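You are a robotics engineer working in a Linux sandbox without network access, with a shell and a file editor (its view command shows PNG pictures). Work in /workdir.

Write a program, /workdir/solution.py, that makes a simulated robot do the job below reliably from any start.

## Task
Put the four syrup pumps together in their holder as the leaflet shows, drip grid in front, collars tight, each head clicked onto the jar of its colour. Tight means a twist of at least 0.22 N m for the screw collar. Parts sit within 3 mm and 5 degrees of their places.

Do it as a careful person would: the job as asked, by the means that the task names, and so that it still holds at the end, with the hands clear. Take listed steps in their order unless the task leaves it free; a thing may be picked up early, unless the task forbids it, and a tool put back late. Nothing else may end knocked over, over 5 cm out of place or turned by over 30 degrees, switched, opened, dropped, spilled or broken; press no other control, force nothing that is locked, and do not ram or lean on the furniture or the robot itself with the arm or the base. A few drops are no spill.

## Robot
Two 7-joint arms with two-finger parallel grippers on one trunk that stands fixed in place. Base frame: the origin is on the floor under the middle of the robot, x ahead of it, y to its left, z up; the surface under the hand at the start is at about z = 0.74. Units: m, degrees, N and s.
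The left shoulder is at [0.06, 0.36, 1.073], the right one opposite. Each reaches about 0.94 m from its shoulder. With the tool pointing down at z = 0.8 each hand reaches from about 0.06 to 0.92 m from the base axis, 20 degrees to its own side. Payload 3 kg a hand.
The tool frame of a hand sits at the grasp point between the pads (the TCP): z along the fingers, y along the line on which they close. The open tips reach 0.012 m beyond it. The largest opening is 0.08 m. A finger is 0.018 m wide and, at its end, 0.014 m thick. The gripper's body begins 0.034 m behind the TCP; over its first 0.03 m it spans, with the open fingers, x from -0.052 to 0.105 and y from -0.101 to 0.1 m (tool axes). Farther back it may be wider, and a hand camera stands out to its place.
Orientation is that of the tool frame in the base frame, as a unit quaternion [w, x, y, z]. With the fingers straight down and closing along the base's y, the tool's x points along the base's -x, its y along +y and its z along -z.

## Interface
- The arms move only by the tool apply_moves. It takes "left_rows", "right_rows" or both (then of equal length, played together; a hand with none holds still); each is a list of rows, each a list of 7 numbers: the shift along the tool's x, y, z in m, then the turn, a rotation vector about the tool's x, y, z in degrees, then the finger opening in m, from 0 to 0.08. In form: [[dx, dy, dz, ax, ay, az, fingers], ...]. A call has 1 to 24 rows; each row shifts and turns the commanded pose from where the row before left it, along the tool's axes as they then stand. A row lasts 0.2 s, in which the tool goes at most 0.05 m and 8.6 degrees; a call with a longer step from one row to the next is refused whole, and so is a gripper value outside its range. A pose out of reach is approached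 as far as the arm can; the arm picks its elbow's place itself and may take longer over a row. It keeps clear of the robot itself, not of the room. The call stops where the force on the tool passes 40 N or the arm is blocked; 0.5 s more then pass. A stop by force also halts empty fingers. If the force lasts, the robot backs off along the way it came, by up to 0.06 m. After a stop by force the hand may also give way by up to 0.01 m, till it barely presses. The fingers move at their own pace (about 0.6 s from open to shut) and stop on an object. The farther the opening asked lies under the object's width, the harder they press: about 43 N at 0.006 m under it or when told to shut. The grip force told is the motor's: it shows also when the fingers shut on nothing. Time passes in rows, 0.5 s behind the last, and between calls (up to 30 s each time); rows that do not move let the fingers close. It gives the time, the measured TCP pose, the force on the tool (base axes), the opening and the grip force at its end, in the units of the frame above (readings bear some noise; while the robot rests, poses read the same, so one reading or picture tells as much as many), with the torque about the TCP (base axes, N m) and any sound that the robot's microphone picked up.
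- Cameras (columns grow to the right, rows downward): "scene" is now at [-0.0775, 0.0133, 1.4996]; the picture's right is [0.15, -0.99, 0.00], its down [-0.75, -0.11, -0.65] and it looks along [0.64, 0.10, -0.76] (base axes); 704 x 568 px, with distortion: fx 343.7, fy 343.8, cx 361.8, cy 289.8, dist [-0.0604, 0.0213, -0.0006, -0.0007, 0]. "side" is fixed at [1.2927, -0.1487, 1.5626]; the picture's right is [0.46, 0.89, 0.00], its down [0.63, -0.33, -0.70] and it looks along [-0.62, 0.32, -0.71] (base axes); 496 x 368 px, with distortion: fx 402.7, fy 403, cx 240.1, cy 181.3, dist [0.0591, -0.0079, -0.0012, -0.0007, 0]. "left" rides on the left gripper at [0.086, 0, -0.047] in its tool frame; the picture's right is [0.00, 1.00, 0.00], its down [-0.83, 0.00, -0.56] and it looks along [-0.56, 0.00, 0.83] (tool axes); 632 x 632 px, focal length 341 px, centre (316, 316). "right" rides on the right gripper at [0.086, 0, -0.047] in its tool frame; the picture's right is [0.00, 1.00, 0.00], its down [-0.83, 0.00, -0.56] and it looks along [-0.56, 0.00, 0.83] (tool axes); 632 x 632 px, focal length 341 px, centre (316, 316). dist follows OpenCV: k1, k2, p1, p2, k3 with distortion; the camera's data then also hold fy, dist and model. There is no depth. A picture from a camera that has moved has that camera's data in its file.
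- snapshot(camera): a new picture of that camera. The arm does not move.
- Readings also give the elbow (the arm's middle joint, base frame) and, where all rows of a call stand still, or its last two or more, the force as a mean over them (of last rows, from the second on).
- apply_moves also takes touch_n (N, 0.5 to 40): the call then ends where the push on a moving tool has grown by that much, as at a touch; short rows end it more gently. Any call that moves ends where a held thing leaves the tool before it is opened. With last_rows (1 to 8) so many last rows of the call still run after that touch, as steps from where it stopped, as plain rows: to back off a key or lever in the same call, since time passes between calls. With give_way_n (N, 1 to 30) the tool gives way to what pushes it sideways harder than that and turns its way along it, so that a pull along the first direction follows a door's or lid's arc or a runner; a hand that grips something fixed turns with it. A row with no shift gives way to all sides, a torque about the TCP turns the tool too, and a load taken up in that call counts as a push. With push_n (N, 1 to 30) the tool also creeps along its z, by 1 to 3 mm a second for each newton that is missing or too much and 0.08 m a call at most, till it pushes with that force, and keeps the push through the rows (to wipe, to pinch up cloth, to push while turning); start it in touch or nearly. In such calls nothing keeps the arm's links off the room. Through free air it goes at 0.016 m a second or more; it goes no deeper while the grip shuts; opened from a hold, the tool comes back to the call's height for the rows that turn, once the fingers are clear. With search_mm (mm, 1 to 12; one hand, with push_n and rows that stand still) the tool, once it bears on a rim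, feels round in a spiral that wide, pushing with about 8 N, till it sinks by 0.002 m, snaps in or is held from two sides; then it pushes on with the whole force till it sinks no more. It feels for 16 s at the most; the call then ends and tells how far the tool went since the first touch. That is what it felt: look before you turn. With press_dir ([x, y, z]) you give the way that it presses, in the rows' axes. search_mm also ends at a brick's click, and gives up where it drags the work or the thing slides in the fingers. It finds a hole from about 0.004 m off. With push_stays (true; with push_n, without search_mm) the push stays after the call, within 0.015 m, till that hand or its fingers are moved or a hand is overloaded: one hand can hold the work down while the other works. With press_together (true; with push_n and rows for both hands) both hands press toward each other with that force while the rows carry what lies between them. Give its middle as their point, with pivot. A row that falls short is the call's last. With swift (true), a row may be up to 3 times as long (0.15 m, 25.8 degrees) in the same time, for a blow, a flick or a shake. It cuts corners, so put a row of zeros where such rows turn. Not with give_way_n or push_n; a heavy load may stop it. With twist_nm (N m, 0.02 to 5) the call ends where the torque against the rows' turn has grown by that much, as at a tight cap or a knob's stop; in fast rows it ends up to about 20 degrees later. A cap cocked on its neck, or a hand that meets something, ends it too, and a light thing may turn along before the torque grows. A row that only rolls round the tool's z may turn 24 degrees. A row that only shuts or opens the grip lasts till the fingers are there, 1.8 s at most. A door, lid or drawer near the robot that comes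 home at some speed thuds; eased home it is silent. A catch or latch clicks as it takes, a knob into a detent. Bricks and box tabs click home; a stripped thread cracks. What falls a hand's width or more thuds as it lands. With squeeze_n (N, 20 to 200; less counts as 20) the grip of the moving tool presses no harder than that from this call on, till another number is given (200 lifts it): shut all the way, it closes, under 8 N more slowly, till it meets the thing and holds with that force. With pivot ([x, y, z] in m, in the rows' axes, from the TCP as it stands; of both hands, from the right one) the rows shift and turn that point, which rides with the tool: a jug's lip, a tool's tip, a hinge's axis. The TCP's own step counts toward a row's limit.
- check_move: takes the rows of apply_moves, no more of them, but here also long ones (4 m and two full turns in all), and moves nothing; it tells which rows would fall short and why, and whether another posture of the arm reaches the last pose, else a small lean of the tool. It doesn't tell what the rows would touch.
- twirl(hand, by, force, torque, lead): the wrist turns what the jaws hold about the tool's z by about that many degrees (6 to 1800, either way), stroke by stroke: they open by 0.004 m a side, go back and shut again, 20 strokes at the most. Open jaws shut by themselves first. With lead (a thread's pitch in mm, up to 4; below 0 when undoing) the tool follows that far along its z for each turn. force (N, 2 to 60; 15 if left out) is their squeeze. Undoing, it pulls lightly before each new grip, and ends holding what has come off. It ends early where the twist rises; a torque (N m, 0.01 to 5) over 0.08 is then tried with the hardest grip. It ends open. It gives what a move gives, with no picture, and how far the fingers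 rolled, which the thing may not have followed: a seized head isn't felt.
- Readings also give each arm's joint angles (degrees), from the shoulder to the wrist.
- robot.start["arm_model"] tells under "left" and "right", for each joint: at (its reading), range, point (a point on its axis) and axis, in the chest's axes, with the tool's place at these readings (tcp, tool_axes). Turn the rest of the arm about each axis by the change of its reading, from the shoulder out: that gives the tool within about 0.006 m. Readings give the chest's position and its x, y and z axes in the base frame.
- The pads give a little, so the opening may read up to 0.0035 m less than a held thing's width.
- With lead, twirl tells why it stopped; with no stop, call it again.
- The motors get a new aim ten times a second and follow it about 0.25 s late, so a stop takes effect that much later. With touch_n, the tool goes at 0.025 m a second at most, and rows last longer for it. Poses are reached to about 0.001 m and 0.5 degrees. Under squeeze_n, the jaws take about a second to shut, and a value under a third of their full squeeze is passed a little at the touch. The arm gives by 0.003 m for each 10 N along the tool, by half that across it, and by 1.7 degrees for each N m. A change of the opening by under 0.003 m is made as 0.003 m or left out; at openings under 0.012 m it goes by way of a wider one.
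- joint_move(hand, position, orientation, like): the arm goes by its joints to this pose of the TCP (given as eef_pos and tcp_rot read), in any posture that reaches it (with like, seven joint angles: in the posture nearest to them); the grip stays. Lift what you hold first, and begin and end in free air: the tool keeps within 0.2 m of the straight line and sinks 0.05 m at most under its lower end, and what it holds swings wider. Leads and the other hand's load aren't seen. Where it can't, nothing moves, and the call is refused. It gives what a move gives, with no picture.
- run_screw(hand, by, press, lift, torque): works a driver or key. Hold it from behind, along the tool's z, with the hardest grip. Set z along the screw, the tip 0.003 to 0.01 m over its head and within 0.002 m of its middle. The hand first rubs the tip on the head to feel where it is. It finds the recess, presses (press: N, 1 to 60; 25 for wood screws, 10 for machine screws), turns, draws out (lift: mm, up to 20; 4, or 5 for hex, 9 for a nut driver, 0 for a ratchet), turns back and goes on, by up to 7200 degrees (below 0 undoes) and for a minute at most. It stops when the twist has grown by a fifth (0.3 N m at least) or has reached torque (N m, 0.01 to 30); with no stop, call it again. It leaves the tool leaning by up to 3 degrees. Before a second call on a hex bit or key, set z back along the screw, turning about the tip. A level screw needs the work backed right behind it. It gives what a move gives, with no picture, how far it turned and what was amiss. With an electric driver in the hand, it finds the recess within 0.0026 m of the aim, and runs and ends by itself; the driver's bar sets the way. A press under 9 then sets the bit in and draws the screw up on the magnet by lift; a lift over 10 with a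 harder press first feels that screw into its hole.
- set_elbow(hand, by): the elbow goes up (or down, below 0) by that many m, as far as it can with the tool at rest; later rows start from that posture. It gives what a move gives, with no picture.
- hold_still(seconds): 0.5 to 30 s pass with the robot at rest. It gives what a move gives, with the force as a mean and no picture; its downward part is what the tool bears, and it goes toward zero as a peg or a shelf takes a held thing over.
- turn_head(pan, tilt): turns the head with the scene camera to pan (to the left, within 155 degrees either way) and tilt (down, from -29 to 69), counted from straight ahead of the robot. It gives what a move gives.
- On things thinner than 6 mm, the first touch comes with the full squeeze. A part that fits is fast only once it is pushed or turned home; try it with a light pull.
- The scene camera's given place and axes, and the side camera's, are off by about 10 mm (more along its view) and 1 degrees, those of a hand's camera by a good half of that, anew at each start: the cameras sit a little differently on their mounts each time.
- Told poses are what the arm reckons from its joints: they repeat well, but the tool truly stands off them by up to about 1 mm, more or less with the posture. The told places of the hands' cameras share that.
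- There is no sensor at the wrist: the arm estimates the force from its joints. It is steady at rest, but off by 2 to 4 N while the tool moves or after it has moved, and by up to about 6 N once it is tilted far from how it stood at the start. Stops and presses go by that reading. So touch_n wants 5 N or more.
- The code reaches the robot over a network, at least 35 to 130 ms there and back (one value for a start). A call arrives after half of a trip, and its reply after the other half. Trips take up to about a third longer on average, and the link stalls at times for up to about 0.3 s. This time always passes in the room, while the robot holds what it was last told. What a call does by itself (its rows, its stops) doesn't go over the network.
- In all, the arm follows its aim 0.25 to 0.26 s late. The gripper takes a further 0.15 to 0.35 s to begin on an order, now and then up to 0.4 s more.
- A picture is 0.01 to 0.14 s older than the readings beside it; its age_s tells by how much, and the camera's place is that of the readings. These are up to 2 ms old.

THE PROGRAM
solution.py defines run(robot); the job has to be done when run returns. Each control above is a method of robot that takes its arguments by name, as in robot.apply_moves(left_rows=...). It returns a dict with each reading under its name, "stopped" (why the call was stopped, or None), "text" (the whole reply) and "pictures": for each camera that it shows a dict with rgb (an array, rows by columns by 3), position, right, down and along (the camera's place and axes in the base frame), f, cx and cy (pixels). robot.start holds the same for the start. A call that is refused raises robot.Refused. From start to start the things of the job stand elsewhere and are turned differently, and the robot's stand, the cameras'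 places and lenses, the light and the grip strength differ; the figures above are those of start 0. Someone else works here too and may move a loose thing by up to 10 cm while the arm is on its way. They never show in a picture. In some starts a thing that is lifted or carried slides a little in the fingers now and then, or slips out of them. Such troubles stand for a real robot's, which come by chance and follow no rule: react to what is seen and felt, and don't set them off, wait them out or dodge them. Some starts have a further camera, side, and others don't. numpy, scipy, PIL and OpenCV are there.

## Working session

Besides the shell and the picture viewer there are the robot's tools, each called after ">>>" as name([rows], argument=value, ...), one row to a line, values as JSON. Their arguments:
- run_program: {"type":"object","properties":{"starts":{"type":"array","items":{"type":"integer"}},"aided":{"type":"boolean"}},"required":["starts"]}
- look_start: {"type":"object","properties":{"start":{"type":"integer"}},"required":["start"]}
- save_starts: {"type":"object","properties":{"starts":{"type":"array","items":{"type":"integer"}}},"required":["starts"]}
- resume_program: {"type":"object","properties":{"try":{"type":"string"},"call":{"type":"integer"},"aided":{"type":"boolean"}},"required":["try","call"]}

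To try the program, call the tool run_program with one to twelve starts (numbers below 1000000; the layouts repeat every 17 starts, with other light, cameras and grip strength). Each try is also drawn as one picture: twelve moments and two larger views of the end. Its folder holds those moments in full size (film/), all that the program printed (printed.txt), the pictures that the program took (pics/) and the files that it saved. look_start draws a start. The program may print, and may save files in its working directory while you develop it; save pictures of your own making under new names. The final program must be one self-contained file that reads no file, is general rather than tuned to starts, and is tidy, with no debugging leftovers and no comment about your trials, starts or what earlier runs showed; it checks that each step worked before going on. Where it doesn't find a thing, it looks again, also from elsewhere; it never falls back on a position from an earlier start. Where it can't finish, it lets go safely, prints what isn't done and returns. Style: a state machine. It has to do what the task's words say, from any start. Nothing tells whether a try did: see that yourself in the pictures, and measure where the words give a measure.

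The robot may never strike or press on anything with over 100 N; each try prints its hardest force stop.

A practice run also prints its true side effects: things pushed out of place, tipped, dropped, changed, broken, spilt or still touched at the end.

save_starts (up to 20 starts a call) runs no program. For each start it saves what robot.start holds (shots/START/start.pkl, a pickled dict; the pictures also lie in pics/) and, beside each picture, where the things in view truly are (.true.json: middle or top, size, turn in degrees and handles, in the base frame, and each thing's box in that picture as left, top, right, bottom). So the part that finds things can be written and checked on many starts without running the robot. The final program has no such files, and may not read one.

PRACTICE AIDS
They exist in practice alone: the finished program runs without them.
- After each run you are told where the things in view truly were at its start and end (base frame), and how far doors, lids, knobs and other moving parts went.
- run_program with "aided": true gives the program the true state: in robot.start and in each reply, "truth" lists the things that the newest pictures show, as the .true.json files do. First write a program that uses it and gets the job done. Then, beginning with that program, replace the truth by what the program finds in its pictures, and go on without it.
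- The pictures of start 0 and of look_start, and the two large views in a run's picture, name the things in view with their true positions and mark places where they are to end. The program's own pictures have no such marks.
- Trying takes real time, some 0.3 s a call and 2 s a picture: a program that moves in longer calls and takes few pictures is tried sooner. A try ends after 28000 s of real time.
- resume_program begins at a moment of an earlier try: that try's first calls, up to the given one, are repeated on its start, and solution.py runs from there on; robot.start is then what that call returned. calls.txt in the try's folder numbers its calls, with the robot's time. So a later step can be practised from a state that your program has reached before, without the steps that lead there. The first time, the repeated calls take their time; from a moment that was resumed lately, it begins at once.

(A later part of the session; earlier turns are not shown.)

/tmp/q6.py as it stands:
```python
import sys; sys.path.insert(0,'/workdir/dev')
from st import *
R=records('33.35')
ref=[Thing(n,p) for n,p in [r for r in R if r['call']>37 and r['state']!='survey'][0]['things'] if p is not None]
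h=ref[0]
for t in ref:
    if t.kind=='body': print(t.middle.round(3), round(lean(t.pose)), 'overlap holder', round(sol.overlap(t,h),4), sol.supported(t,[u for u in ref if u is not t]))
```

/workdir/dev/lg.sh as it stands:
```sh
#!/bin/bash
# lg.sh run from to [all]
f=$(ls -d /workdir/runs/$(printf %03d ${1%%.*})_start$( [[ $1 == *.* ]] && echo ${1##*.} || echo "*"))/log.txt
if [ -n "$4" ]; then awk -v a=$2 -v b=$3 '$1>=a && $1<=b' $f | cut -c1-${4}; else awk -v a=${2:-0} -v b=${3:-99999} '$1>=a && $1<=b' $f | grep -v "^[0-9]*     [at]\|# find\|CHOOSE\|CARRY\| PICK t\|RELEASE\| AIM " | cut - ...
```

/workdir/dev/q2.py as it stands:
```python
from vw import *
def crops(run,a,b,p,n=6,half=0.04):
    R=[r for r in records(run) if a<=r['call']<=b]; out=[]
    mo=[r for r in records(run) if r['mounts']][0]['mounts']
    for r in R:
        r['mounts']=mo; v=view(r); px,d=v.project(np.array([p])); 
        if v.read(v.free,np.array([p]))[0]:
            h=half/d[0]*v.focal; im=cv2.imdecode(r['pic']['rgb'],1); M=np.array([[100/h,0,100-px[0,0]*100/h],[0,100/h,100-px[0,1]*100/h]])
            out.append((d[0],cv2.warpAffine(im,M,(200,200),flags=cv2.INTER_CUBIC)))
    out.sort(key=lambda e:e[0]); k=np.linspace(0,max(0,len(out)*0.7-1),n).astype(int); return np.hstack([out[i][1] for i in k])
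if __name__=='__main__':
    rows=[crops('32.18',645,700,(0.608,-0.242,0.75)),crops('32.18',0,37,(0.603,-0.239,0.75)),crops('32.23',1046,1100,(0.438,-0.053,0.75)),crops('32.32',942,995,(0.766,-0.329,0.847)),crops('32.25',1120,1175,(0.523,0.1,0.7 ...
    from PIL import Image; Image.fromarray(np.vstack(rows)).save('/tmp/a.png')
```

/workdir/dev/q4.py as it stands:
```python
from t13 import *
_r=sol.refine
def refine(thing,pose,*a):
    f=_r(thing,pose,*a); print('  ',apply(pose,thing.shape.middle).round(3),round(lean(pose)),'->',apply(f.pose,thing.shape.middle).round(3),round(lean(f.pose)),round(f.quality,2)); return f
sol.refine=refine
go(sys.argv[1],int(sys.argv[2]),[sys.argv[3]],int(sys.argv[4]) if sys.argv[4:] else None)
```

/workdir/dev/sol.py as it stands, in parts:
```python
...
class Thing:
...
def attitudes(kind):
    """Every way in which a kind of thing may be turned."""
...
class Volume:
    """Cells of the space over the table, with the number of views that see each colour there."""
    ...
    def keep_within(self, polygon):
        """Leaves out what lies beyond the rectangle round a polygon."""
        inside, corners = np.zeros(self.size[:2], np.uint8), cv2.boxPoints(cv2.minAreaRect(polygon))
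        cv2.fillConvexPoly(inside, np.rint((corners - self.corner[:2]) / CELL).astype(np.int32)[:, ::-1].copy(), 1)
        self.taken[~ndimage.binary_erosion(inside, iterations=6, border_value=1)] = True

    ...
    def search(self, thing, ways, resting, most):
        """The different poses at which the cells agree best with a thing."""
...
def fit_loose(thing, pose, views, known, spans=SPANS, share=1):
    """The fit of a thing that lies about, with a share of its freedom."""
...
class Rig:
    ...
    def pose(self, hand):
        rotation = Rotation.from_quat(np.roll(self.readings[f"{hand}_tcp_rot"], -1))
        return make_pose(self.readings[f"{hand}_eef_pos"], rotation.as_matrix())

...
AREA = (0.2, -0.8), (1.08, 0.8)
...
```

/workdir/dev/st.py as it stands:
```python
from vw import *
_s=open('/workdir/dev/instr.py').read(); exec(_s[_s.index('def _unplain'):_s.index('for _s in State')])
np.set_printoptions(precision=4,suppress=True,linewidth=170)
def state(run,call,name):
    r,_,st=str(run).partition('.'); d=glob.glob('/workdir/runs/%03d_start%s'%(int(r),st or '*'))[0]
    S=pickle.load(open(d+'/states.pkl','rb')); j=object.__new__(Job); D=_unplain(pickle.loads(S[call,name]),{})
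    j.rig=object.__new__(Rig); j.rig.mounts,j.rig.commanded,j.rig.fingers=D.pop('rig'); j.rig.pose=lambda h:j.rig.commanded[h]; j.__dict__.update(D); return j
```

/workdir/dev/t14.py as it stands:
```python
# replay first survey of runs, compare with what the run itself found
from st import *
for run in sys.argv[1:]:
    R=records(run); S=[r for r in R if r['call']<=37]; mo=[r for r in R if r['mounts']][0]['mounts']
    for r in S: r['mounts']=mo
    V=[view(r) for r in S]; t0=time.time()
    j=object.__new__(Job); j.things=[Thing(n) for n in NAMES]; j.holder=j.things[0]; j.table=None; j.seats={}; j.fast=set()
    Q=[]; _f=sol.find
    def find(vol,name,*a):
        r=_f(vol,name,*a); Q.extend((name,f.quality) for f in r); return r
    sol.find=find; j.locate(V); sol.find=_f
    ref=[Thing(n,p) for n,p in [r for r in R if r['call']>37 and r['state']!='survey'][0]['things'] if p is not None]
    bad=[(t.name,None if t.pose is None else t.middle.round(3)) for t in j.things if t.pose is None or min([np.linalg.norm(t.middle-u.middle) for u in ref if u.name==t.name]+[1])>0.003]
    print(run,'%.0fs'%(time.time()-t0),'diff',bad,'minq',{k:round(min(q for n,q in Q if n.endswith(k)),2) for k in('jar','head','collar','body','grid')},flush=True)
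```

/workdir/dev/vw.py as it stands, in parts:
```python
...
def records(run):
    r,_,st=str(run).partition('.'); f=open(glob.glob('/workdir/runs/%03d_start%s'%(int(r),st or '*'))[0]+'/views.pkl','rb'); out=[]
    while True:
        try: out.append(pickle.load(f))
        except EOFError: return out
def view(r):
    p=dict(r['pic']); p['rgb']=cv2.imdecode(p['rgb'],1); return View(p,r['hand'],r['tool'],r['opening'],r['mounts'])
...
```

```bash
cd /workdir/dev; (timeout 560 python t14.py 33.34 33.35 33.36 33.37 33.38 33.39 33.40 33.41 > /tmp/r1.txt 2>&1; timeout 200 python t13.py 32.20,222,yellow_jar 32.32,341,green_jar 32.18,681,collar >> /tmp/r1.txt 2>&1 ) & timeout 550 python t14.py 33.42 33.43 28.8 28.9 28.12 28.13 28.14 28.15 32.32 > /tmp/r2.txt 2>&1; sleep 30; cut -c1-220 /tmp/r1.txt /tmp/r2.txt; cat xd.py
```

```text
33.34 36s diff [('green jar', array([0.899, 0.531, 0.792]))] minq {'jar': 0.62, 'head': 0.85, 'collar': 0.94, 'body': 0.78, 'grid': 0.75}
33.35 52s diff [] minq {'jar': 0.61, 'head': 0.92, 'collar': 0.79, 'body': 0.79, 'grid': 0.77}
33.36 41s diff [] minq {'jar': 0.54, 'head': 0.84, 'collar': 0.93, 'body': 0.78, 'grid': 0.8}
33.37 46s diff [] minq {'jar': 0.64, 'head': 0.82, 'collar': 0.85, 'body': 0.76, 'grid': 0.74}
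33.38 33s diff [] minq {'jar': 0.7, 'head': 0.87, 'collar': 0.87, 'body': 0.8, 'grid': 0.77}
33.39 44s diff [] minq {'jar': 0.55, 'head': 0.77, 'collar': 0.88, 'body': 0.81, 'grid': 0.82}
33.40 40s diff [] minq {'jar': 0.54, 'head': 0.83, 'collar': 0.92, 'body': 0.76, 'grid': 0.9}
33.41 27s diff [] minq {'jar': 0.69, 'head': 0.87, 'collar': 0.91, 'body': 0.84, 'grid': 0.82}
32.20 222 yellow jar q0.74 lean 90 [0.646 0.058 0.8  ] | true pineapple syru 90 [0. 1. 0.] 27s
32.32 341 green jar q0.66 lean 44 [ 0.705 -0.029  0.8  ] | true mint syrup jar 44 [1. 0. 1.] 53s
32.18 681 collar q0.92 lean 180 [ 0.609 -0.242  0.749] | true screw collar 180 [-1.  0. -0.] 1s
32.18 681 collar q0.89 lean 0 [ 0.681 -0.436  0.75 ] | true screw collar 0 [-0. -0. -1.] 1s
32.18 681 collar q0.89 lean 0 [ 0.604 -0.369  0.75 ] | true screw collar 0 [-1. -1. -1.] 1s
32.18 681 collar q0.83 lean 0 [ 0.64  -0.456  0.75 ] | true screw collar 0 [ 0. -0. -1.] 1s
33.42 67s diff [] minq {'jar': 0.62, 'head': 0.81, 'collar': 0.89, 'body': 0.7, 'grid': 0.85}
33.43 51s diff [('body', array([0.322, 0.789, 0.788]))] minq {'jar': 0.51, 'head': 0.8, 'collar': 0.77, 'body': 0.54, 'grid': 0.75}
28.8 66s diff [] minq {'jar': 0.66, 'head': 0.85, 'collar': 0.82, 'body': 0.72, 'grid': 0.88}
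28.9 43s diff [] minq {'jar': 0.49, 'head': 0.85, 'collar': 0.8, 'body': 0.78, 'grid': 0.73}
28.12 39s diff [] minq {'jar': 0.62, 'head': 0.83, 'collar': 0.9, 'body': 0.77, 'grid': 0.8}
28.13 32s diff [] minq {'jar': 0.7, 'head': 0.86, 'collar': 0.91, 'body': 0.79, 'grid': 0.81}
28.14 55s diff [] minq {'jar': 0.75, 'head': 0.78, 'collar': 0.88, 'body': 0.75, 'grid': 0.77}
28.15 51s diff [] minq {'jar': 0.63, 'head': 0.89, 'collar': 0.85, 'body': 0.83, 'grid': 0.78}
32.32 36s diff [] minq {'jar': 0.6, 'head': 0.89, 'collar': 0.88, 'body': 0.9, 'grid': 0.79}
MAXS=16; MAXT=6000; MOST_SURVEYS=16
DROPS=dict(jar=1,body=1,collar=2,head=2)
def HOOK(j):
    left=dict(DROPS); done=set(); R=np.random.default_rng(int(abs(j.rig.readings['right_eef_pos'][1])*1e4))
    def follow(hand,legs,pace):
        t=j.move.thing if j.move else None
        if pace is LOADED and _Dev.state=='carry' and j.placing.seat and left.get(t.kind,0)>0 and id(t) not in done:
            left[t.kind]-=1; done.add(id(t)); n=R.integers(1,max(2,int(len(legs[1])*0.85)))
            Job.follow(j,hand,[legs[0],legs[1][:n+1]],pace)
            if t.kind in('collar','head','jar'):
                p=j.rig.pose(hand); j.rig.follow(hand,[shift(z=0.02)@p@turn(Y,R.uniform(-1,0.3)*35)],LOADED)
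            j.rig.grip(hand,j.move.grasp.width+0.016); j.rig.grip(hand,0); L('DROPPED',t.name,j.rig.pose(hand)[:3,3])
            raise Trouble('dropped on purpose')
        Job.follow(j,hand,legs,pace)
    j.follow=follow
    def log_truth(name):
        f=getattr(Job,name)
        def g():
            r=f(j); T=[(n,c,t.get('tilt')) for t in (_Dev.truth or []) for n,c in [_tp(t)]]
            L('  @',[(n,c.round(3).tolist(),tl) for n,c,tl in T if tl and tl>10 and n!='body']); return r
        setattr(j,name,g)
    log_truth('survey')
```

```bash
cd /workdir; cat src/e_plan.py
```

```text
# ---------------------------------------------------------------- arms and clearance

TIGHT, CLEAR = 0.002, 0.012  # the least gaps at work and on the way
LINK_RADIUS = 0.06
LOOK_Z = 0.89  # an empty hand travels and looks from here or higher, above every loose thing


class Arm:
    """The kinematics of one arm, for many poses at once."""

    def __init__(self, model, chest):
        self.at, self.limits = np.radians(model["at"]), np.radians(model["range"]).T
        self.limits[0, 3] = math.radians(29)  # a straighter elbow follows badly
        self.axes, self.points = unit(model["axis"]) @ chest[:3, :3].T, apply(chest, model["point"])
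        self.tool = chest @ make_pose(model["tcp"], Rotation.from_matrix(np.transpose(model["tool_axes"])).as_matrix())

    def forward(self, joints):
        """The tool's places and axes, and the joints' places and axes."""
        rotation, origin, points, axes = np.tile(np.eye(3), (len(joints), 1, 1)), np.zeros(3), [], []
        for point, axis, change in zip(self.points, self.axes, (joints - self.at).T[..., None, None]):
            points.append(origin + rotation @ point)
            axes.append(rotation @ axis)
            cross = np.cross(np.eye(3), axis)
            rotation = rotation @ (np.eye(3) + np.sin(change) * cross + (1 - np.cos(change)) * (cross @ cross))
            origin = points[-1] - rotation @ point
        return origin + rotation @ self.tool[:3, 3], rotation @ self.tool[:3, :3], np.stack(points, 1), np.stack(axes, 1)

    def might_reach(self, pose):
        return np.linalg.norm(pose[:3, 3] - 0.21 * pose[:3, 2] - self.points[0]) < 0.81

    def within_reach(self, pose, height):
        """A pose lifted to at least a height, and drawn in as far as that puts it out of reach."""
        lifted = shift(z=max(0, height - pose[2, 3])) @ pose
        before, after = (apply(tool, -0.21 * Z) - self.points[0] for tool in (pose, lifted))
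        excess = np.linalg.norm(after) - max(0.77, np.linalg.norm(before))
        return shift(*-1.5 * max(0, excess) * unit(after * (1, 1, 0))) @ lifted

    def solve(self, poses):
        """For each pose: the joint angles with the elbow up, how strained they are (infinite out
        of reach), and the middles of balls that cover forearm and wrist."""
        goal, aim = poses[:, :3, 3], poses[:, :3, :3]
        flange = goal - 0.21 * aim[..., 2]
        joints = np.tile(np.radians([0, 15, 0, 100, 0, 60, 0]), (len(poses), 1))
        joints[:, 0] = self.axes[0, 2] * np.arctan2(*(flange - self.points[0]).T[1::-1])
        joints[:, 6] = np.sign(self.axes[6] @ self.tool[:3, 2]) * spin(self.forward(joints)[1].swapaxes(1, 2) @ aim)
        for _ in range(16):
            place, rotation, points, axes = self.forward(joints)
            error = np.c_[goal - place, 0.15 * np.cross(rotation, aim, axis=1).sum(2)]
            rates = np.concatenate([np.cross(axes, place[:, None] - points), 0.3 * axes], axis=2)
            pull = joints * (0, 0, -0.3, 0, -0.1, 0, 0)
            rest = error[..., None] - rates.swapaxes(1, 2) @ pull[..., None]
            step = pull + (rates @ np.linalg.solve(rates.swapaxes(1, 2) @ rates + 1e-4 * np.eye(6), rest))[..., 0]
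            joints += step / np.maximum(1, abs(step).max(1, keepdims=True) / 0.4)
        middle = self.limits[:, 6].mean()
        joints[:, 6] = (joints[:, 6] - middle + math.pi) % (2 * math.pi) - math.pi + middle
        margin = np.degrees(np.minimum(joints - self.limits[0], self.limits[1] - joints))
        strain = ((np.maximum(0, 1 - margin / 25) ** 2).sum(1) + np.maximum(0, 1 - abs(joints[:, 5]) / 0.45) ** 2
                  + 0.4 * (joints[:, [2, 4]] ** 2).sum(1))
        strain[(margin.min(1) < 4) | (np.linalg.norm(error, axis=1) > 0.003)] = np.inf
        wrist, forearm, side = points[:, 5], points[:, 3] - points[:, 5], 0.06 * axes[:, 5]
        balls = [flange, *(wrist + share * forearm for share in (0, 0.25, 0.5, 0.75, 1)),
                 *(wrist + share * forearm + sign * side for share in (0, 0.25) for sign in (-1, 1))]
        return joints, strain, np.stack(balls, 1)


def spin(rotations):
    """The part of rotations that is a turn about z, in radians."""
    return np.arctan2(rotations[..., 1, 0] - rotations[..., 0, 1], rotations[..., 0, 0] + rotations[..., 1, 1])


class Room:
    """The things that a hand, its arm and its load must keep clear of."""

    def __init__(self, things):
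        self.cloud = np.vstack([apply(thing.pose, thing.shape.cloud) for thing in things if thing.pose is not None])
        self.tree = KDTree(self.cloud)
        self.rows = np.ascontiguousarray(self.cloud.T, np.float32)

    def gap(self, pose, boxes):
        """How far boxes that ride on a pose stay from the things, up to CLEAR."""
        low, high = np.array(boxes, np.float32).swapaxes(0, 1)[..., None]
        pose = pose.astype(np.float32)
        local = pose[:3, :3].T @ (self.rows - pose[:3, 3:])
        local = local[:, ((local > low.min(0) - CLEAR) & (local < high.max(0) + CLEAR)).all(0)]
        outside = np.maximum(low - local, local - high)
        return (np.linalg.norm(np.maximum(outside, 0), axis=1) + np.minimum(outside.max(1), 0)).min(initial=CLEAR)

    def arm_gap(self, balls):
        """Half of how far the links stay from table and things, as their posture is not sure."""
        nearest = self.tree.query(balls, distance_upper_bound=LINK_RADIUS + 2 * CLEAR)[0].min()
        return (min(nearest, balls[..., 2].min() - TABLE_Z) - LINK_RADIUS) / 2


def height_of(pose, boxes):
    """How far boxes that ride on a pose stay above the table."""
    return pose[2, 3] + (np.array(boxes) * pose[2, :3]).min(1).sum(1).min() - TABLE_Z


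def distance_over_table(a, b):
    return float(np.linalg.norm(a[:2, 3] - b[:2, 3]))


def raised(tool, by):
    """A tool pose higher up, such that the fingers slide off what stands between them."""
    up = Z - tool[2, 1] * tool[:3, 1]
    return shift(*(by * up / up[2])) @ tool


def erect(tool):
    """A tool pose turned the shortest way till the fingers point straight down."""
    return make_pose(tool[:3, 3], Rotation.align_vectors([-Z], [tool[:3, 2]])[0].as_matrix() @ tool[:3, :3])


def hover(tool):
    return shift(z=max(LOOK_Z - tool[2, 3], 0.07) - 0.03) @ raised(tool, 0.03)


def arc(a, b, long_way):
    """Poses from a to b, turning about the vertical the short or the long way round."""
    yaw = math.degrees(spin(b[:3, :3] @ a[:3, :3].T))
    yaw -= long_way * math.copysign(360, yaw)
    shares = np.linspace(0, 1, 2 + int(max(distance(a, b) / 0.02, max(abs(yaw), angle(a, b)) / 6)))
    poses = blend(a, make_pose(b[:3, 3], (turn(Z, -yaw) @ b)[:3, :3]), shares)
    poses[:, :3, :3] = Rotation.from_rotvec(np.outer(shares * math.radians(yaw), Z)).as_matrix() @ poses[:, :3, :3]
    return poses


# ---------------------------------------------------------------- grasps and seats

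SYMMETRY = {"grid": 180, "jar": 90, "body": 15, "collar": 15, "head": 360}  # turns about z that change nothing
SEAT_Z = {"grid": FLOOR, "jar": FLOOR, "body": 0.093, "collar": 0.101, "head": 0.140}  # a collar's on the thread's start
AIM_RISE = {"grid": 0.045, "jar": 0.045, "body": 0.108, "collar": 0.068, "head": 0.030}  # where a part is still clear
GRID_DROP = 0.0185  # the holder's block keeps the fingers from going lower


@dataclass(eq=False)
class Grasp:
    pose: np.ndarray  # the tool's, in the frame of the held thing
    width: float
    cost: float
    fitting: bool = True  # whether it can bring the part into its seat
    slack: float = 0.014  # how much wider the fingers open
    swing: np.ndarray = field(default_factory=make_pose)  # how the thing turns as the fingers shut on it askew

    @property
    def opening(self):
        return self.width + self.slack


def body_grasps():
    """Across stem, chamber or tube, or lengthwise on the rim of the flange."""
    sites = ((0.051, 0.0114, 0.0, (0, 0.003)), (0.055, 0.0114, 0.5, (0, 0.003)), (-0.001, 0.022, 0.0, (0.002, 0.004, 0.007)),
             (-0.009, 0.022, 0.2, (0.002, 0.004, 0.007)), (-0.04, 0.008, 1.5, (0.004, 0.007)))
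    for (along, width, cost, backs), pitch in itertools.product(sites, range(-150, 151, 15)):
        for back in backs:
            pose = downward((0, 0, along), 0, pitch) @ shift(z=-back)
            yield Grasp(pose, width, cost + 120 * back, along > 0 and abs(pitch) < 91)
    for side in (90, -90):
        yield Grasp(shift(0.024, 0, 0.0165) @ turn(Y, -90) @ turn(Z, side), 0.003, 1.2, False)


# Where the fingers can pinch a lying pump body: width, cost, their turn from crosswise, and the
# ranges of the place along it, the tool's stand-off and side step, its pitch, roll and skew, and
# the fingers' slack.
PINCH_SITES = [(width, cost, side + flip, np.array([along, back, aside, pitch, (-55, 55), (-35, 35), (0.008, 0.034)]).T)
               for width, cost, side, along, back, aside, pitch in (
                   (0.0114, 0.3, 0, (0.043, 0.058), (0, 0.008), (0, 0), (-60, 60)),
                   (0.022, 0.0, 0, (-0.013, 0.001), (0.001, 0.008), (0, 0), (-60, 60)),
                   (0.008, 1.5, 0, (-0.06, -0.036), (0.004, 0.009), (0, 0), (-60, 60)),
                   (0.003, -1.6, 90, (0.0165, 0.0165), (0.0235, 0.0245), (-0.005, 0.005), (0, 0)))
               for flip in (0, 180)]


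def pinch(width, cost, side, along, back, aside, pitch, roll, skew, slack):
    """A grasp on a lying pump body, which turns into line as the fingers shut on it askew."""
    pose = shift(z=along) @ turn(Z, roll) @ turn(Y, -90) @ turn(Z, side) @ turn(Y, pitch) @ shift(aside, 0, -back)
    cost += 120 * back + 100 * abs(aside) + abs(skew) / 20 + 100 * max(0, 0.014 - slack)
    return Grasp(pose, width, cost, False, slack, shift(z=along) @ turn(X, skew) @ shift(z=-along))


def top_grasps(kind):
    """From above, with the fingertips of a leaning hand as deep as a straight one's."""
    tip, width, most = {"grid": (0.013, 0.050, 20), "jar": (0.068, 0.056, 50), "collar": (0.012, 0.044, 40),
                        "head": (0.005, 0.032, 50)}[kind]
    for pitch, slack in itertools.product(range(-most, most + 1, 10), (0.014, 0.008)):
        height = tip + 0.012 * math.cos(math.radians(pitch)) + 0.009 * math.sin(math.radians(abs(pitch)))
        cost = abs(pitch) / 30 + 100 * (0.014 - slack)
        if kind == "grid":
            for aside, roll in itertools.product(np.arange(-0.12, 0.13, 0.03), range(-10, 11, 5)):
                pose = turn(Z, 90) @ shift(aside, 0, height - 0.0003 * abs(roll)) @ turn(X, roll)
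                yield Grasp(pose @ downward((0, 0, 0), 0, pitch), width, cost + 25 * abs(aside) + abs(roll) / 6, slack=slack)
        else:
            for yaw in (0, -25, 25) if kind == "head" else (0,):
                yield Grasp(downward((0, 0, height), yaw, pitch), width, cost + abs(yaw) / 60, slack=slack)


def side_grasps(kind):
    """Across a part from any side, to take it however it lies.  The slanting ones can turn it over."""
    sites = {"jar": ((0.056, 0.004, 0.084, 90), (0.031, 0.089, JAR_TOP, 15)), "collar": ((0.044, 0, 0.0175, 15),),
             "head": ((0.032, 0, 0.025, 15),)}  # width, from and to which height, step of the turn about the axis
    pitches = [sign * pitch for sign in (-1, 1) for pitch in (30, 40, 45, 50, 60, 70, 80, 90, 105, 120, 130, 135, 150, 170)]
    for width, low, high, step in sites[kind]:
        crest = np.outer(np.arange(low, high, 0.001), Z)
        for along, back, pitch in itertools.product(np.linspace(low, high, 7), (0, 0.004, 0.008), pitches):
            pose = downward((0, 0, along), 0, pitch) @ shift(z=-back)
            held = np.sum((abs(apply(inverse(pose), crest) - 0.003 * Z) < 0.008).all(1))  # mm of it between the pads
            for yaw in range(0, SYMMETRY[kind], step) if held >= 6 else ():
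                yield Grasp(turn(Z, yaw) @ pose, width, 8 / held + abs(abs(pitch) % 90 - 45) / 45 + (high > 0.1), False)
    for top, back in {"collar": [(COLLAR_TOP, 0.015)], "head": [(HEAD_TOP, 0.007)]}.get(kind, ()):
        for yaw, side in itertools.product(range(0, SYMMETRY[kind], 15), (-90, 90)):
            yield Grasp(turn(Z, yaw) @ shift(back, 0, top / 2) @ turn(Y, -90) @ turn(Z, side), top, 2, False)


@functools.cache
def bulk(name):
    return Room([Thing(name, np.eye(4))])


def spares(name, tool, opening):
    """Whether an open hand keeps off the part between its fingers."""
    return bulk(name).gap(tool, HAND_BOXES) > 0.003 and bulk(name).gap(tool, finger_boxes(opening)) > 0.0005


@functools.cache
def grasps(name, tumbled):
    """The ways to hold a part that keep the rest of the hand off it."""
    kind = Thing(name).kind
    found = body_grasps() if kind == "body" else [*top_grasps(kind), *(side_grasps(kind) if tumbled else ())]
    return [replace(grasp, pose=turn(Z, yaw) @ grasp.pose) for grasp in found if spares(name, grasp.pose, grasp.width + 0.005)
            for yaw in range(0, 360, min(SYMMETRY[kind], 180))]


def squared(thing, pose):
    """The same pose, but a round thing rolled about its axis so that its y lies level."""
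    return pose @ turn(Z, heading(pose[2, :3])) if SYMMETRY[thing.kind] < 90 and lean(pose) > 20 else pose


def corner_first(target, grasp):
    """A jar's poses into its pocket: it dips one corner in, finds the pocket's corner with it,
    and straightens up there."""
    stiff = target[:3, :3] @ np.rint(grasp.pose[:3, 1])
    soft = np.cross(stiff, Z)
    corner = make_pose(target[:3, 3] + JAR_HALF * (soft + stiff))
    steps = ((-4, -4, 8, 10), (-4, -4, -4.2, 10), (2.5, -2, -4.2, 10), (2.5, 2.5, -4.2, 10), (3, 2.5, -4.2, 7),
             (3.6, 2.5, -4.2, 4), (4.2, 2.5, -4.2, 0), (4.2, 2, -7, 0), (0, 0, -12, 0))  # mm from the rim's corner, lean
    return [shift(*((a * soft + b * stiff + up * Z) / 1000 + (BLOCK_TOP - FLOOR) * Z)) @ corner
            @ turn(np.cross(Z, soft + stiff), tilt) @ inverse(corner) @ target for a, b, up, tilt in steps]


def past_block(target, front):
    """The grid's poses over its tray: down past the edge of the holder's block, then toward it."""
    return [shift(*ahead * front + up * Z) @ target for ahead, up in ((0.003, 0.04), (0.003, GRID_DROP), (0, GRID_DROP))]


def slant_for(thing, target, grasp):
    """How a part leans as a low hand lays it down; let go, it tips the rest of the way."""
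    tool, most = target @ grasp.pose, {("collar", 0): 35, ("head", 0): 28, ("head", 90): 15}
    by = np.clip(140 - lean(tool), 0, most.get((thing.kind, round(lean(target))), 0))
    leaning = target @ turn(grasp.pose[:3, 1], -by * np.sign(tool[2, 0]))
    return inverse(target) @ shift(z=TABLE_Z - apply(leaning, thing.shape.corners)[:, 2].min()) @ leaning if by else np.eye(4)


def stances(kind):
    """The ways in which a kind of part can be laid down, in groups, the handiest first."""
    return [[LYING]] if kind == "body" else [[np.eye(4)], ON_SIDE[kind], ON_TOP[kind]] if kind in ON_TOP else [[np.eye(4)]]


# ---------------------------------------------------------------- planning

@dataclass(eq=False)
class Move:
    """A hand's work on a thing.  Its poses begin with the one at the thing and end with those
    from which the hand comes down.  A move that sets the thing down has a target."""
    hand: str
    poses: list
    opening: float
    cost: float = 0.0
    thing: Thing = None
    grasp: Grasp = None
    target: np.ndarray = None
    seat: str = None  # a flavour or "tray"; None if the thing is put on the table
    drop: float = 0.0  # how far above the target the fingers have to let go
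    slant: np.ndarray = field(default_factory=make_pose)  # how the thing leans from the target till then

    @property
    def home(self):
        """The tool's pose with the thing at its target."""
        return self.target @ self.slant @ self.grasp.pose

    @property
    def aim(self):
        """The tool's pose just above that."""
        return shift(z=AIM_RISE[self.thing.kind] if self.seat else 0.025) @ self.home


def boxes_of(thing):
    return [(solid.low, solid.high) for solid in thing.shape.solids]


class Planner:
    """Finds moves among the things as they stand now; one of them is the thing to work on."""

    def __init__(self, arms, things, table, thing=None, failed=(), least=TIGHT):
        self.arms, self.table, self.thing, self.failed, self.least = arms, table, thing, failed, least
        self.room = Room([other for other in things if other is not thing])
        self.whole = Room(things)

    def rank(self, moves, most, leeway=0.0):
        """The best of the moves that the arms reach and have room for, or lack only the leeway."""
        able, least = [], self.least - leeway
        for hand, arm in self.arms.items():
            own = [move for move in moves if move.hand == hand and arm.might_reach(move.poses[0])]
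            if own:
                _, strain, balls = arm.solve(np.array([pose for move in own for pose in move.poses]))
                ends = np.cumsum([len(move.poses) for move in own])[:-1]
                for move, strains, links in zip(own, np.split(strain, ends), np.split(balls, ends)):
                    tool = move.poses[0]
                    cost = move.cost + strains.max() + 1.5 * (1 + tool[2, 2]) + 3 * abs(tool[2, 1])
                    cost += sum(1.5 for other in self.failed if other.hand == hand
                                and distance(other.poses[0], tool) < 0.012 and angle(other.poses[0], tool) < 25)
                    able.append((cost, move, links))
        found = []
        for cost, move, links in sorted(able, key=lambda entry: entry[0]):
            if len(found) >= most and cost > found[most - 1].cost or math.isinf(cost):
                break
            boxes = HAND_BOXES + finger_boxes(move.opening)
            tips = height_of(move.poses[0], boxes)
            gap = min(CLEAR if tips >= TIGHT else tips, height_of(move.poses[0], HAND_BOXES), self.room.arm_gap(links))
            for pose in move.poses:
                gap = min(gap, self.room.gap(pose, boxes)) if gap >= least else gap
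            if gap >= least:
                cost += 0.005 / max(gap, TIGHT) - 0.005 / CLEAR + 1000 * max(0, TIGHT - gap)
                bisect.insort(found, replace(move, cost=cost), key=cost_of)
        return found[:most]

    def takes(self, pose, choice):
        """The moves that take the thing with one of these grasps, where it has this pose."""
        pose, moves = squared(self.thing, pose), []
        for grasp in choice:
            tool = pose @ grasp.swing @ grasp.pose
            if tool[2, 2] < -0.4 and abs(tool[2, 1]) < (0.72 if self.thing.kind == "jar" else 0.4):
                poses = [tool, raised(tool, 0.03), hover(tool)]
                moves += [Move(hand, poses, grasp.opening, grasp.cost, self.thing, grasp) for hand in HANDS]
        return moves

    def holds(self, pose, fitting):
        tumbled = not fitting and self.thing.kind in ON_TOP and lean(pose) > 20
        choice = [grasp for grasp in grasps(self.thing.name, tumbled) if grasp.fitting or not fitting]
        return self.rank(self.takes(pose, choice), 600)

    def pinches(self):
        """Holds on a pump body in a tight place, bred from random ones."""
        pose, chance, found = squared(self.thing, self.thing.pose), np.random.default_rng(len(self.failed)), []
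        for *site, (low, high) in PINCH_SITES:
            genes, best = chance.uniform(0, 1, (900, len(low))), []
            for spread in (0.12, 0.1, 0.07, 0.05, 0.04, 0.03, 0.02, 0):
                tried = {pinch(*site, *(low + gene * (high - low))): gene for gene in genes}
                best = self.rank([move for move in self.takes(pose, tried) if self.arms[move.hand].might_reach(move.poses[0])
                                  and spares("body", move.grasp.swing @ move.grasp.pose, move.opening - 0.006)
                                  and spares("body", move.grasp.pose, move.opening - 0.003)
                                  and self.room.gap(pose @ move.grasp.swing, boxes_of(self.thing)) > -0.001], 5, 0.04)
                genes = [np.clip(tried[move.grasp] + spread * bool(k) * chance.normal(size=len(low)), 0, 1)
                         for move in best for k in range(20)]
            found += self.takes(pose, [move.grasp for move in best])
        return self.rank(found, 40)

    def placings(self, holds, targets):
        """The moves that bring the held thing to one of the targets, pairs of seat and pose."""
        kind, moves = self.thing.kind, []
        turns = np.array([turn(Z, yaw) for yaw in range(0, 360, SYMMETRY[kind])])
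        for hold, (seat, pose) in itertools.product(holds, targets):
            tools, opening = pose @ turns @ hold.grasp.pose, hold.grasp.width + 0.01
            for target in pose @ turns[(tools[:, 2, 2] < 0.1) & (abs(tools[:, 2, 1]) < 0.2)]:
                slant = np.eye(4) if seat else slant_for(self.thing, target, hold.grasp)
                tool = target @ slant @ hold.grasp.pose
                drop = max(GRID_DROP * (seat == "tray"), 0.0025 - height_of(tool, HAND_BOXES + finger_boxes(opening)))
                turning = abs(spin(tool[:3, :3] @ hold.poses[0][:3, :3].T))
                cost = hold.cost + 0.1 * turning + 0.5 * distance(tool, hold.poses[0]) + 200 * drop * (seat is None)
                move = replace(hold, target=target, seat=seat, opening=opening, cost=cost, drop=drop, slant=slant)
                move.poses = [shift(z=drop) @ tool, move.aim]
                if seat and kind == "jar":
                    move.poses.append(corner_first(move.target, move.grasp)[3] @ move.grasp.pose)
                moves += [move] * bool(seat or drop < 0.012)
        return self.rank(moves, 4)

    def way(self, hand, start, end, opening, grasp=None):
        """Legs that lead up, across and down from one tool pose to another, as low as is safe.
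        With a grasp, the hand carries the thing."""
        boxes, arm = HAND_BOXES + finger_boxes(opening), self.arms[hand]
        room = self.room if grasp else self.whole
        riders = [(np.eye(4), boxes)] + ([(inverse(grasp.pose), boxes_of(self.thing))] if grasp else [])
        lowest = max(min(start[2, 3], end[2, 3]), 0 if grasp else LOOK_Z)
        for height in np.arange(lowest, 1.2, 0.025):
            a, b = (arm.within_reach(pose, height) for pose in (start, end))
            for long_way in (False, True):
                legs = [arc(start, a, False), arc(a, b, long_way), arc(b, end, False)]
                joints, strain, balls = arm.solve(np.vstack(legs))
                if np.isinf(strain[2:]).any() or abs(np.diff(joints, axis=0)).max() > 0.6:
                    continue
                across = [pose for pose in (*legs[0], *legs[2]) if min(distance_over_table(pose, start),
                                                                        distance_over_table(pose, end)) > 0.002]
                if (room.arm_gap(balls[2:]) > self.least and room.arm_gap(balls[len(legs[0]):-len(legs[2])]) > CLEAR
                        and all(room.gap(pose, boxes) > self.least for pose in (*legs[0][2:], *legs[2]))
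                        and all(min(room.gap(pose @ at, parts), height_of(pose @ at, parts)) >= CLEAR
                                for pose in (*legs[1], *across) for at, parts in riders)):
                    return legs
                break
        return None

    def transfers(self, holds, targets):
        """Pairs of a move that takes the thing and one that sets it down, with a way between."""
        for first in range(0, len(holds), 12):
            for placing in self.placings(holds[first:first + 12], targets):
                hold = next(hold for hold in holds if hold.grasp is placing.grasp and hold.hand == placing.hand)
                if self.way(hold.hand, hold.poses[1], placing.aim, placing.opening, hold.grasp):
                    yield hold, placing

    def direct(self, pose, seats):
        """Transfers that bring the thing from a pose to one of the seats."""
        return self.transfers(self.holds(pose, True), seats)

    def patches(self, goal, stance):
        """Free places on the table, the handiest on the way to a goal first.  Each is given as
        the targets that lay the thing down there in a stance."""
        thing, tree = self.thing, KDTree(self.room.cloud[:, :2])
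        spots = np.array(list(itertools.product(np.arange(0.3, 0.9, 0.02), np.arange(-0.6, 0.6, 0.02))))
        edge = np.array([cv2.pointPolygonTest(self.table, tuple(spot), True) for spot in spots])
        ways = [turn(Z, yaw) @ shift(*-apply(way, thing.shape.middle)[:2]) @ way
                for way in stance for yaw in range(0, 360 if lean(way) else SYMMETRY[thing.kind], 30)]
        outlines = np.array([apply(way, thing.shape.cloud[::len(thing.shape.cloud) // 25])[:, :2] for way in ways])
        free = np.minimum(tree.query(spots[:, None, None] + outlines, distance_upper_bound=0.1)[0].min(2),
                          edge[:, None] - thing.shape.radius)
        cost = (np.linalg.norm(spots - thing.middle[:2], axis=1) + np.linalg.norm(spots - goal[:2], axis=1)
                + 6 * np.maximum(0, 0.08 - free.mean(1)) + 2 * np.maximum(0, abs(spots[:, 0] - 0.55) - 0.1))
        cost[free.max(1) < 0.03] = np.inf
        while np.isfinite(cost.min()):
            best = cost.argmin()
            cost[np.linalg.norm(spots - spots[best], axis=1) < 0.1] = np.inf
            yield [(None, shift(*spots[best], TABLE_Z) @ way) for way, room in zip(ways, free[best]) if room >= 0.03]

    def relays(self, holds, seats):
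        """Transfers to a free place from which the thing can be brought to one of the seats or,
        if it has tumbled, at least into a handier stance."""
        goal, handier = np.mean([pose[:3, 3] for _, pose in seats], axis=0), None
        for stance in stances(self.thing.kind)[:1 + round(lean(self.thing.pose) / 90 + 0.25)]:
            for targets in itertools.islice(self.patches(goal, stance), 8 * bool(holds)):
                for hold, placing in itertools.islice(self.transfers(holds, targets), 3):
                    if (next(self.direct(placing.target, seats), None)
                            or handier and next(self.transfers(self.holds(placing.target, False), handier), None)):
                        yield hold, placing
            handier = next(self.patches(goal, stance), None)

    def widest(self, tool, opening):
        """How far the fingers have room to open, from an opening that they have room for."""
        return max(min(opening + more, 0.08) for more in (0, 0.005, 0.01, 0.014)
                   if not more or self.room.gap(tool, finger_boxes(opening + more)) > TIGHT)

    def presses(self, pose, drag=np.zeros(3)):
        """The moves that set the fingertips on top of the grid or a head, and may drag it."""
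        moves, (top, opening) = [], (GRID_TOP, 0.04) if self.thing.kind == "grid" else (HEAD_TOP, 0.0)
        for hand, yaw, pitch in itertools.product(HANDS, (0, 180), range(-30, 31, 10)):
            tool = pose @ downward((0, 0, top), yaw, pitch) @ shift(z=-0.012) @ shift(0.009 * np.sign(pitch))
            tool = shift(z=pose[2, 3] + top - TABLE_Z - height_of(tool, finger_boxes(opening))) @ tool
            poses = [tool, shift(*drag) @ tool, raised(tool, 0.03), hover(tool)]
            moves.append(Move(hand, poses, opening, abs(pitch) / 15, self.thing))
        return self.rank(moves, 1)

    def twists(self, pose):
        """The moves that take a collar on its jar and leave room to turn it either way."""
        moves = []
        for hand, side, askew in itertools.product(HANDS, (90, -90), (0, -15, 15)):
            tool = pose @ downward((0, 0, COLLAR_TOP + 0.005), side + askew)
            poses = [tool, *(tool @ turn(Z, by) for by in (-65, -35, 35, 65)), raised(tool, 0.03), hover(tool)]
            moves.append(Move(hand, poses, 0.058, abs(askew) / 10, self.thing))
        return self.rank(moves, 1)

    def slides(self, seats):
        """Presses that drag the grid to where it can be taken, each with the cost of that."""
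        pose, found = self.thing.pose, []
        least = min(0.004, self.room.gap(pose, boxes_of(self.thing)))
        for along in (0, -0.05, 0.05, -0.1, 0.1):
            for across in np.arange(-0.04, 0.041, 0.004):
                drag = pose[:3, :3] @ (across, along, 0)
                if np.linalg.norm(drag) > 0.002 and all(self.room.gap(shift(*share * drag) @ pose, boxes_of(self.thing))
                                                        >= least - 0.001 for share in (0.5, 1)):
                    for _, placing in itertools.islice(self.direct(shift(*drag) @ pose, seats), 1):
                        found += [replace(move, cost=move.cost + placing.cost + 20 * np.linalg.norm(drag))
                                  for move in self.presses(pose, drag)]
            if found:
                break
        return sorted(found, key=cost_of)


def cost_of(move):
    return move.cost
```

```bash
cd /workdir/dev; python q4.py 33.43 37 body 2>&1 | head -40 | cut -c1-200; sed -i "s/33.35/33.43/" /tmp/q6.py; python /tmp/q6.py
```

```text
   [ 0.492 -0.082  0.755] 96 -> [ 0.504 -0.098  0.753] 82 0.9
   [ 0.878 -0.159  0.76 ] 104 -> [ 0.857 -0.179  0.753] 83 0.85
   [ 0.969 -0.061  0.766] 120 -> [ 1.007 -0.035  0.734] 57 0.47
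   [ 1.003 -0.033  0.748] 72 -> [1.019 0.005 0.71 ] 61 0.66
   [0.986 0.366 0.767] 128 -> [0.99  0.356 0.757] 137 0.83
   [0.337 0.715 0.868] 136 -> [0.333 0.716 0.869] 134 0.72
   [ 0.994 -0.054  0.754] 56 -> [ 1.008 -0.034  0.734] 56 0.49
   [0.594 0.004 0.758] 88 -> [0.597 0.005 0.758] 87 0.79
   [0.998 0.362 0.754] 56 -> [0.963 0.365 0.782] 54 0.48
   [ 0.988 -0.054  0.751] 96 -> [ 0.987 -0.048  0.75 ] 108 0.17
   [0.333 0.735 0.844] 136 -> [0.33  0.735 0.844] 134 0.72
   [0.328 0.77  0.809] 48 -> [0.322 0.789 0.788] 51 0.54
   [0.329 0.751 0.824] 136 -> [0.315 0.781 0.792] 44 0.35
   [0.283 0.773 0.788] 40 -> [0.286 0.77  0.803] 145 0.28
   [0.283 0.021 0.863] 24 -> [0.282 0.02  0.866] 26 0.11
33.43 37 body q0.90 lean 82 [ 0.504 -0.098  0.753] | true  0 [-504.   98. -753.] 21s
33.43 37 body q0.85 lean 83 [ 0.857 -0.179  0.753] | true  0 [-857.  179. -753.] 21s
33.43 37 body q0.79 lean 87 [0.597 0.005 0.758] | true  0 [-597.   -5. -758.] 21s
33.43 37 body q0.54 lean 51 [0.322 0.789 0.788] | true  0 [-322. -789. -788.] 21s
[ 0.504 -0.098  0.753] 82 overlap holder -inf True
[ 0.857 -0.179  0.753] 83 overlap holder -inf True
[0.632 0.183 0.813] 0 overlap holder 0.0002 True
[0.597 0.005 0.758] 87 overlap holder 0.0008 True
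```

```bash
cd /workdir/dev; cat > /tmp/q7.py <<'EOF'
import sys; sys.path.insert(0,'/workdir/dev')
from t13 import *
from q2 import crops
from PIL import Image
rows=[crops('33.43',0,37,p,6,0.12) for p in ((0.632,0.183,0.813),(0.33,0.75,0.82),(0.99,0.356,0.757),(1.0,-0.035,0.74))]
Image.fromarray(np.vstack(rows)).save('/tmp/a.png')
R=records('33.43'); S=[r for r in R if r['call']<=37]; mo=[r for r in R if r['mounts']][0]['mounts']
for r in S: r['mounts']=mo
V=[view(r) for r in S]
ref=[Thing(n,p) for n,p in [r for r in R if r['call']>37 and r['state']!='survey'][0]['things'] if p is not None]
for b in [t for t in ref if t.kind=='body']:
    known=[t for t in ref if t is not b]
    f=sol.fit_loose(b,b.pose,V,known); print('true',f.quality,f.count,b.pose[:3,2].round(2),b.pose[:3,3].round(3))
j=state('33.43',37,'choose'); print(j.table.reshape(-1,2).round(2).tolist())
known=[t for t in ref if t.kind!='body']
vol=Volume(V,*AREA,known); vol.keep_within(j.table)
for p in vol.search(b,sol.attitudes('body'),False,40):
    f=sol.fit_loose(b,p,V,known)
    print(p[:3,3].round(3),p[:3,2].round(2),round(f.quality,2),f.count)
EOF
python /tmp/q7.py; ./lg.sh 33.43 0 40 | head -30 | cut -c1-200
```

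```text
true 0.9020501315613982 2243 [-0.59  0.8   0.13] [ 0.499 -0.092  0.754]
true 0.8492222375463173 1851 [0.76 0.64 0.12] [ 0.863 -0.174  0.754]
true 0.8399229132039274 1670 [ 0. -0.  1.] [0.632 0.183 0.82 ]
true 0.7843898769145172 2053 [-0.17  0.98  0.05] [0.596 0.012 0.758]
[[1.0800000429153442, 0.7599999904632568], [1.0800000429153442, 0.7699999809265137], [1.0700000524520874, 0.7799999713897705], [1.059999942779541, 0.7799999713897705], [1.059999942779541, 0.7900000214576721], [1.0199999809265137, 0.7900000214576721], [0.6499999761581421, 0.800000011920929], [0.2800000011920929, 0.800000011920929], [0.27000001072883606, 0.7900000214576721], [0.25, 0.7799999713897705], [0.25, -0.49000000953674316], [0.25999999046325684, -0.550000011920929], [0.25999999046325684, -0.5600000023841858], [0.2800000011920929, -0.5699999928474426], [0.2800000011920929, -0.5799999833106995], [0.3100000023841858, -0.6000000238418579], [0.8399999737739563, -0.6000000238418579], [0.9900000095367432, -0.5799999833106995], [1.0, -0.5699999928474426], [1.0099999904632568, -0.5600000023841858], [1.0800000429153442, -0.47999998927116394]]
[ 0.496 -0.088  0.754] [ 0.58 -0.81 -0.1 ] 0.47 2174
[ 0.872 -0.164  0.758] [-0.71 -0.66 -0.24] 0.41 1936
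[ 0.496 -0.092  0.75 ] [-0.62  0.79  0.03] 0.9 2248
[ 0.864 -0.172  0.754] [0.75 0.64 0.17] 0.85 1848
[ 0.512 -0.112  0.75 ] [-0.62  0.79  0.03] 0.35 2350
[ 0.48  -0.068  0.758] [ 0.58 -0.81 -0.1 ] 0.35 2032
[ 0.852 -0.18   0.758] [-0.66 -0.65 -0.37] 0.37 1875
[ 0.844 -0.188  0.754] [0.75 0.64 0.17] 0.34 1786
[ 0.976 -0.06   0.762] [ 0.85  0.14 -0.5 ] 0.35 500
[ 1.   -0.04  0.75] [-0.42 -0.85  0.31] 0.25 368
[0.992 0.364 0.762] [ 0.76 -0.2  -0.62] 0.62 95
[0.336 0.72  0.862] [-0.16  0.68 -0.72] 0.72 44
[ 0.484 -0.068  0.754] [-0.67  0.68  0.31] 0.23 2107
[ 0.988 -0.056  0.758] [-0.77 -0.32  0.56] 0.31 393
[0.592 0.012 0.758] [-0.24  0.97  0.03] 0.79 2072
[0.992 0.364 0.758] [-0.8   0.23  0.56] 0.3 151
[ 0.992 -0.048  0.75 ] [ 0.55  0.83 -0.1 ] 0.17 591
[0.332 0.74  0.838] [-0.16  0.68 -0.72] 0.72 47
[0.328 0.764 0.814] [-0.01 -0.74  0.67] 0.65 47
[0.592 0.016 0.758] [ 0.24 -0.95  0.17] 0.35 2083
[0.328 0.756 0.818] [-0.16  0.68 -0.72] 0.68 47
[ 0.528 -0.132  0.75 ] [-0.62  0.79  0.03] 0.2 2430
[0.284 0.768 0.794] [ 0.18 -0.62  0.77] 0.28 72
[0.284 0.024 0.87 ] [0.08 0.4  0.91] 0.11 269
[0.964 0.372 0.786] [-0.8   0.23  0.56] 0.29 196
[ 0.872 -0.16   0.766] [ 0.79  0.   -0.62] 0.22 1625
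[0.32  0.784 0.774] [-0.25 -0.47  0.85] 0.19 254
[0.328 0.736 0.846] [-0.15 -0.73  0.67] 0.37 52
[0.872 0.252 0.914] [ 0.17  0.98 -0.1 ] 0.33 869
[0.316 0.72  0.858] [ 0.92 -0.25  0.31] 0.28 125
[ 0.492 -0.076  0.77 ] [-0.46  0.08 -0.88] 0.22 1646
[0.292 0.784 0.77 ] [-0.46 -0.45  0.77] 0.21 238
[0.308 0.732 0.842] [-0.52  0.46 -0.72] 0.17 109
[0.308 0.744 0.826] [ 0.94 -0.11  0.31] 0.13 224
[0.304 0.788 0.766] [ 0.92  0.14 -0.37] 0.27 303
[0.628 0.188 0.834] [-0.13 -0.16 -0.98] 0.4 1820
[0.304 0.748 0.822] [-0.52  0.46 -0.72] 0.18 113
[0.312 0.712 0.866] [-0.52  0.46 -0.72] 0.15 110
[ 0.52  -0.12   0.746] [ 0.67 -0.74  0.03] 0.19 2282
[0.968 0.372 0.782] [ 0.76 -0.2  -0.62] 0.23 175
0 SURVEY t0
37   plan PICK left body [ 0.5   -0.093  0.756] lean8 c0.3 [ 2.  0. -1.] skew0 None c0.5 cpu6
40     set_e l 0  [0.4989, -0.0933, 0.89] [0.6, -0.4, -0.9] 0.036 [27, 32, 22, 101, -15, 57, 2]
```

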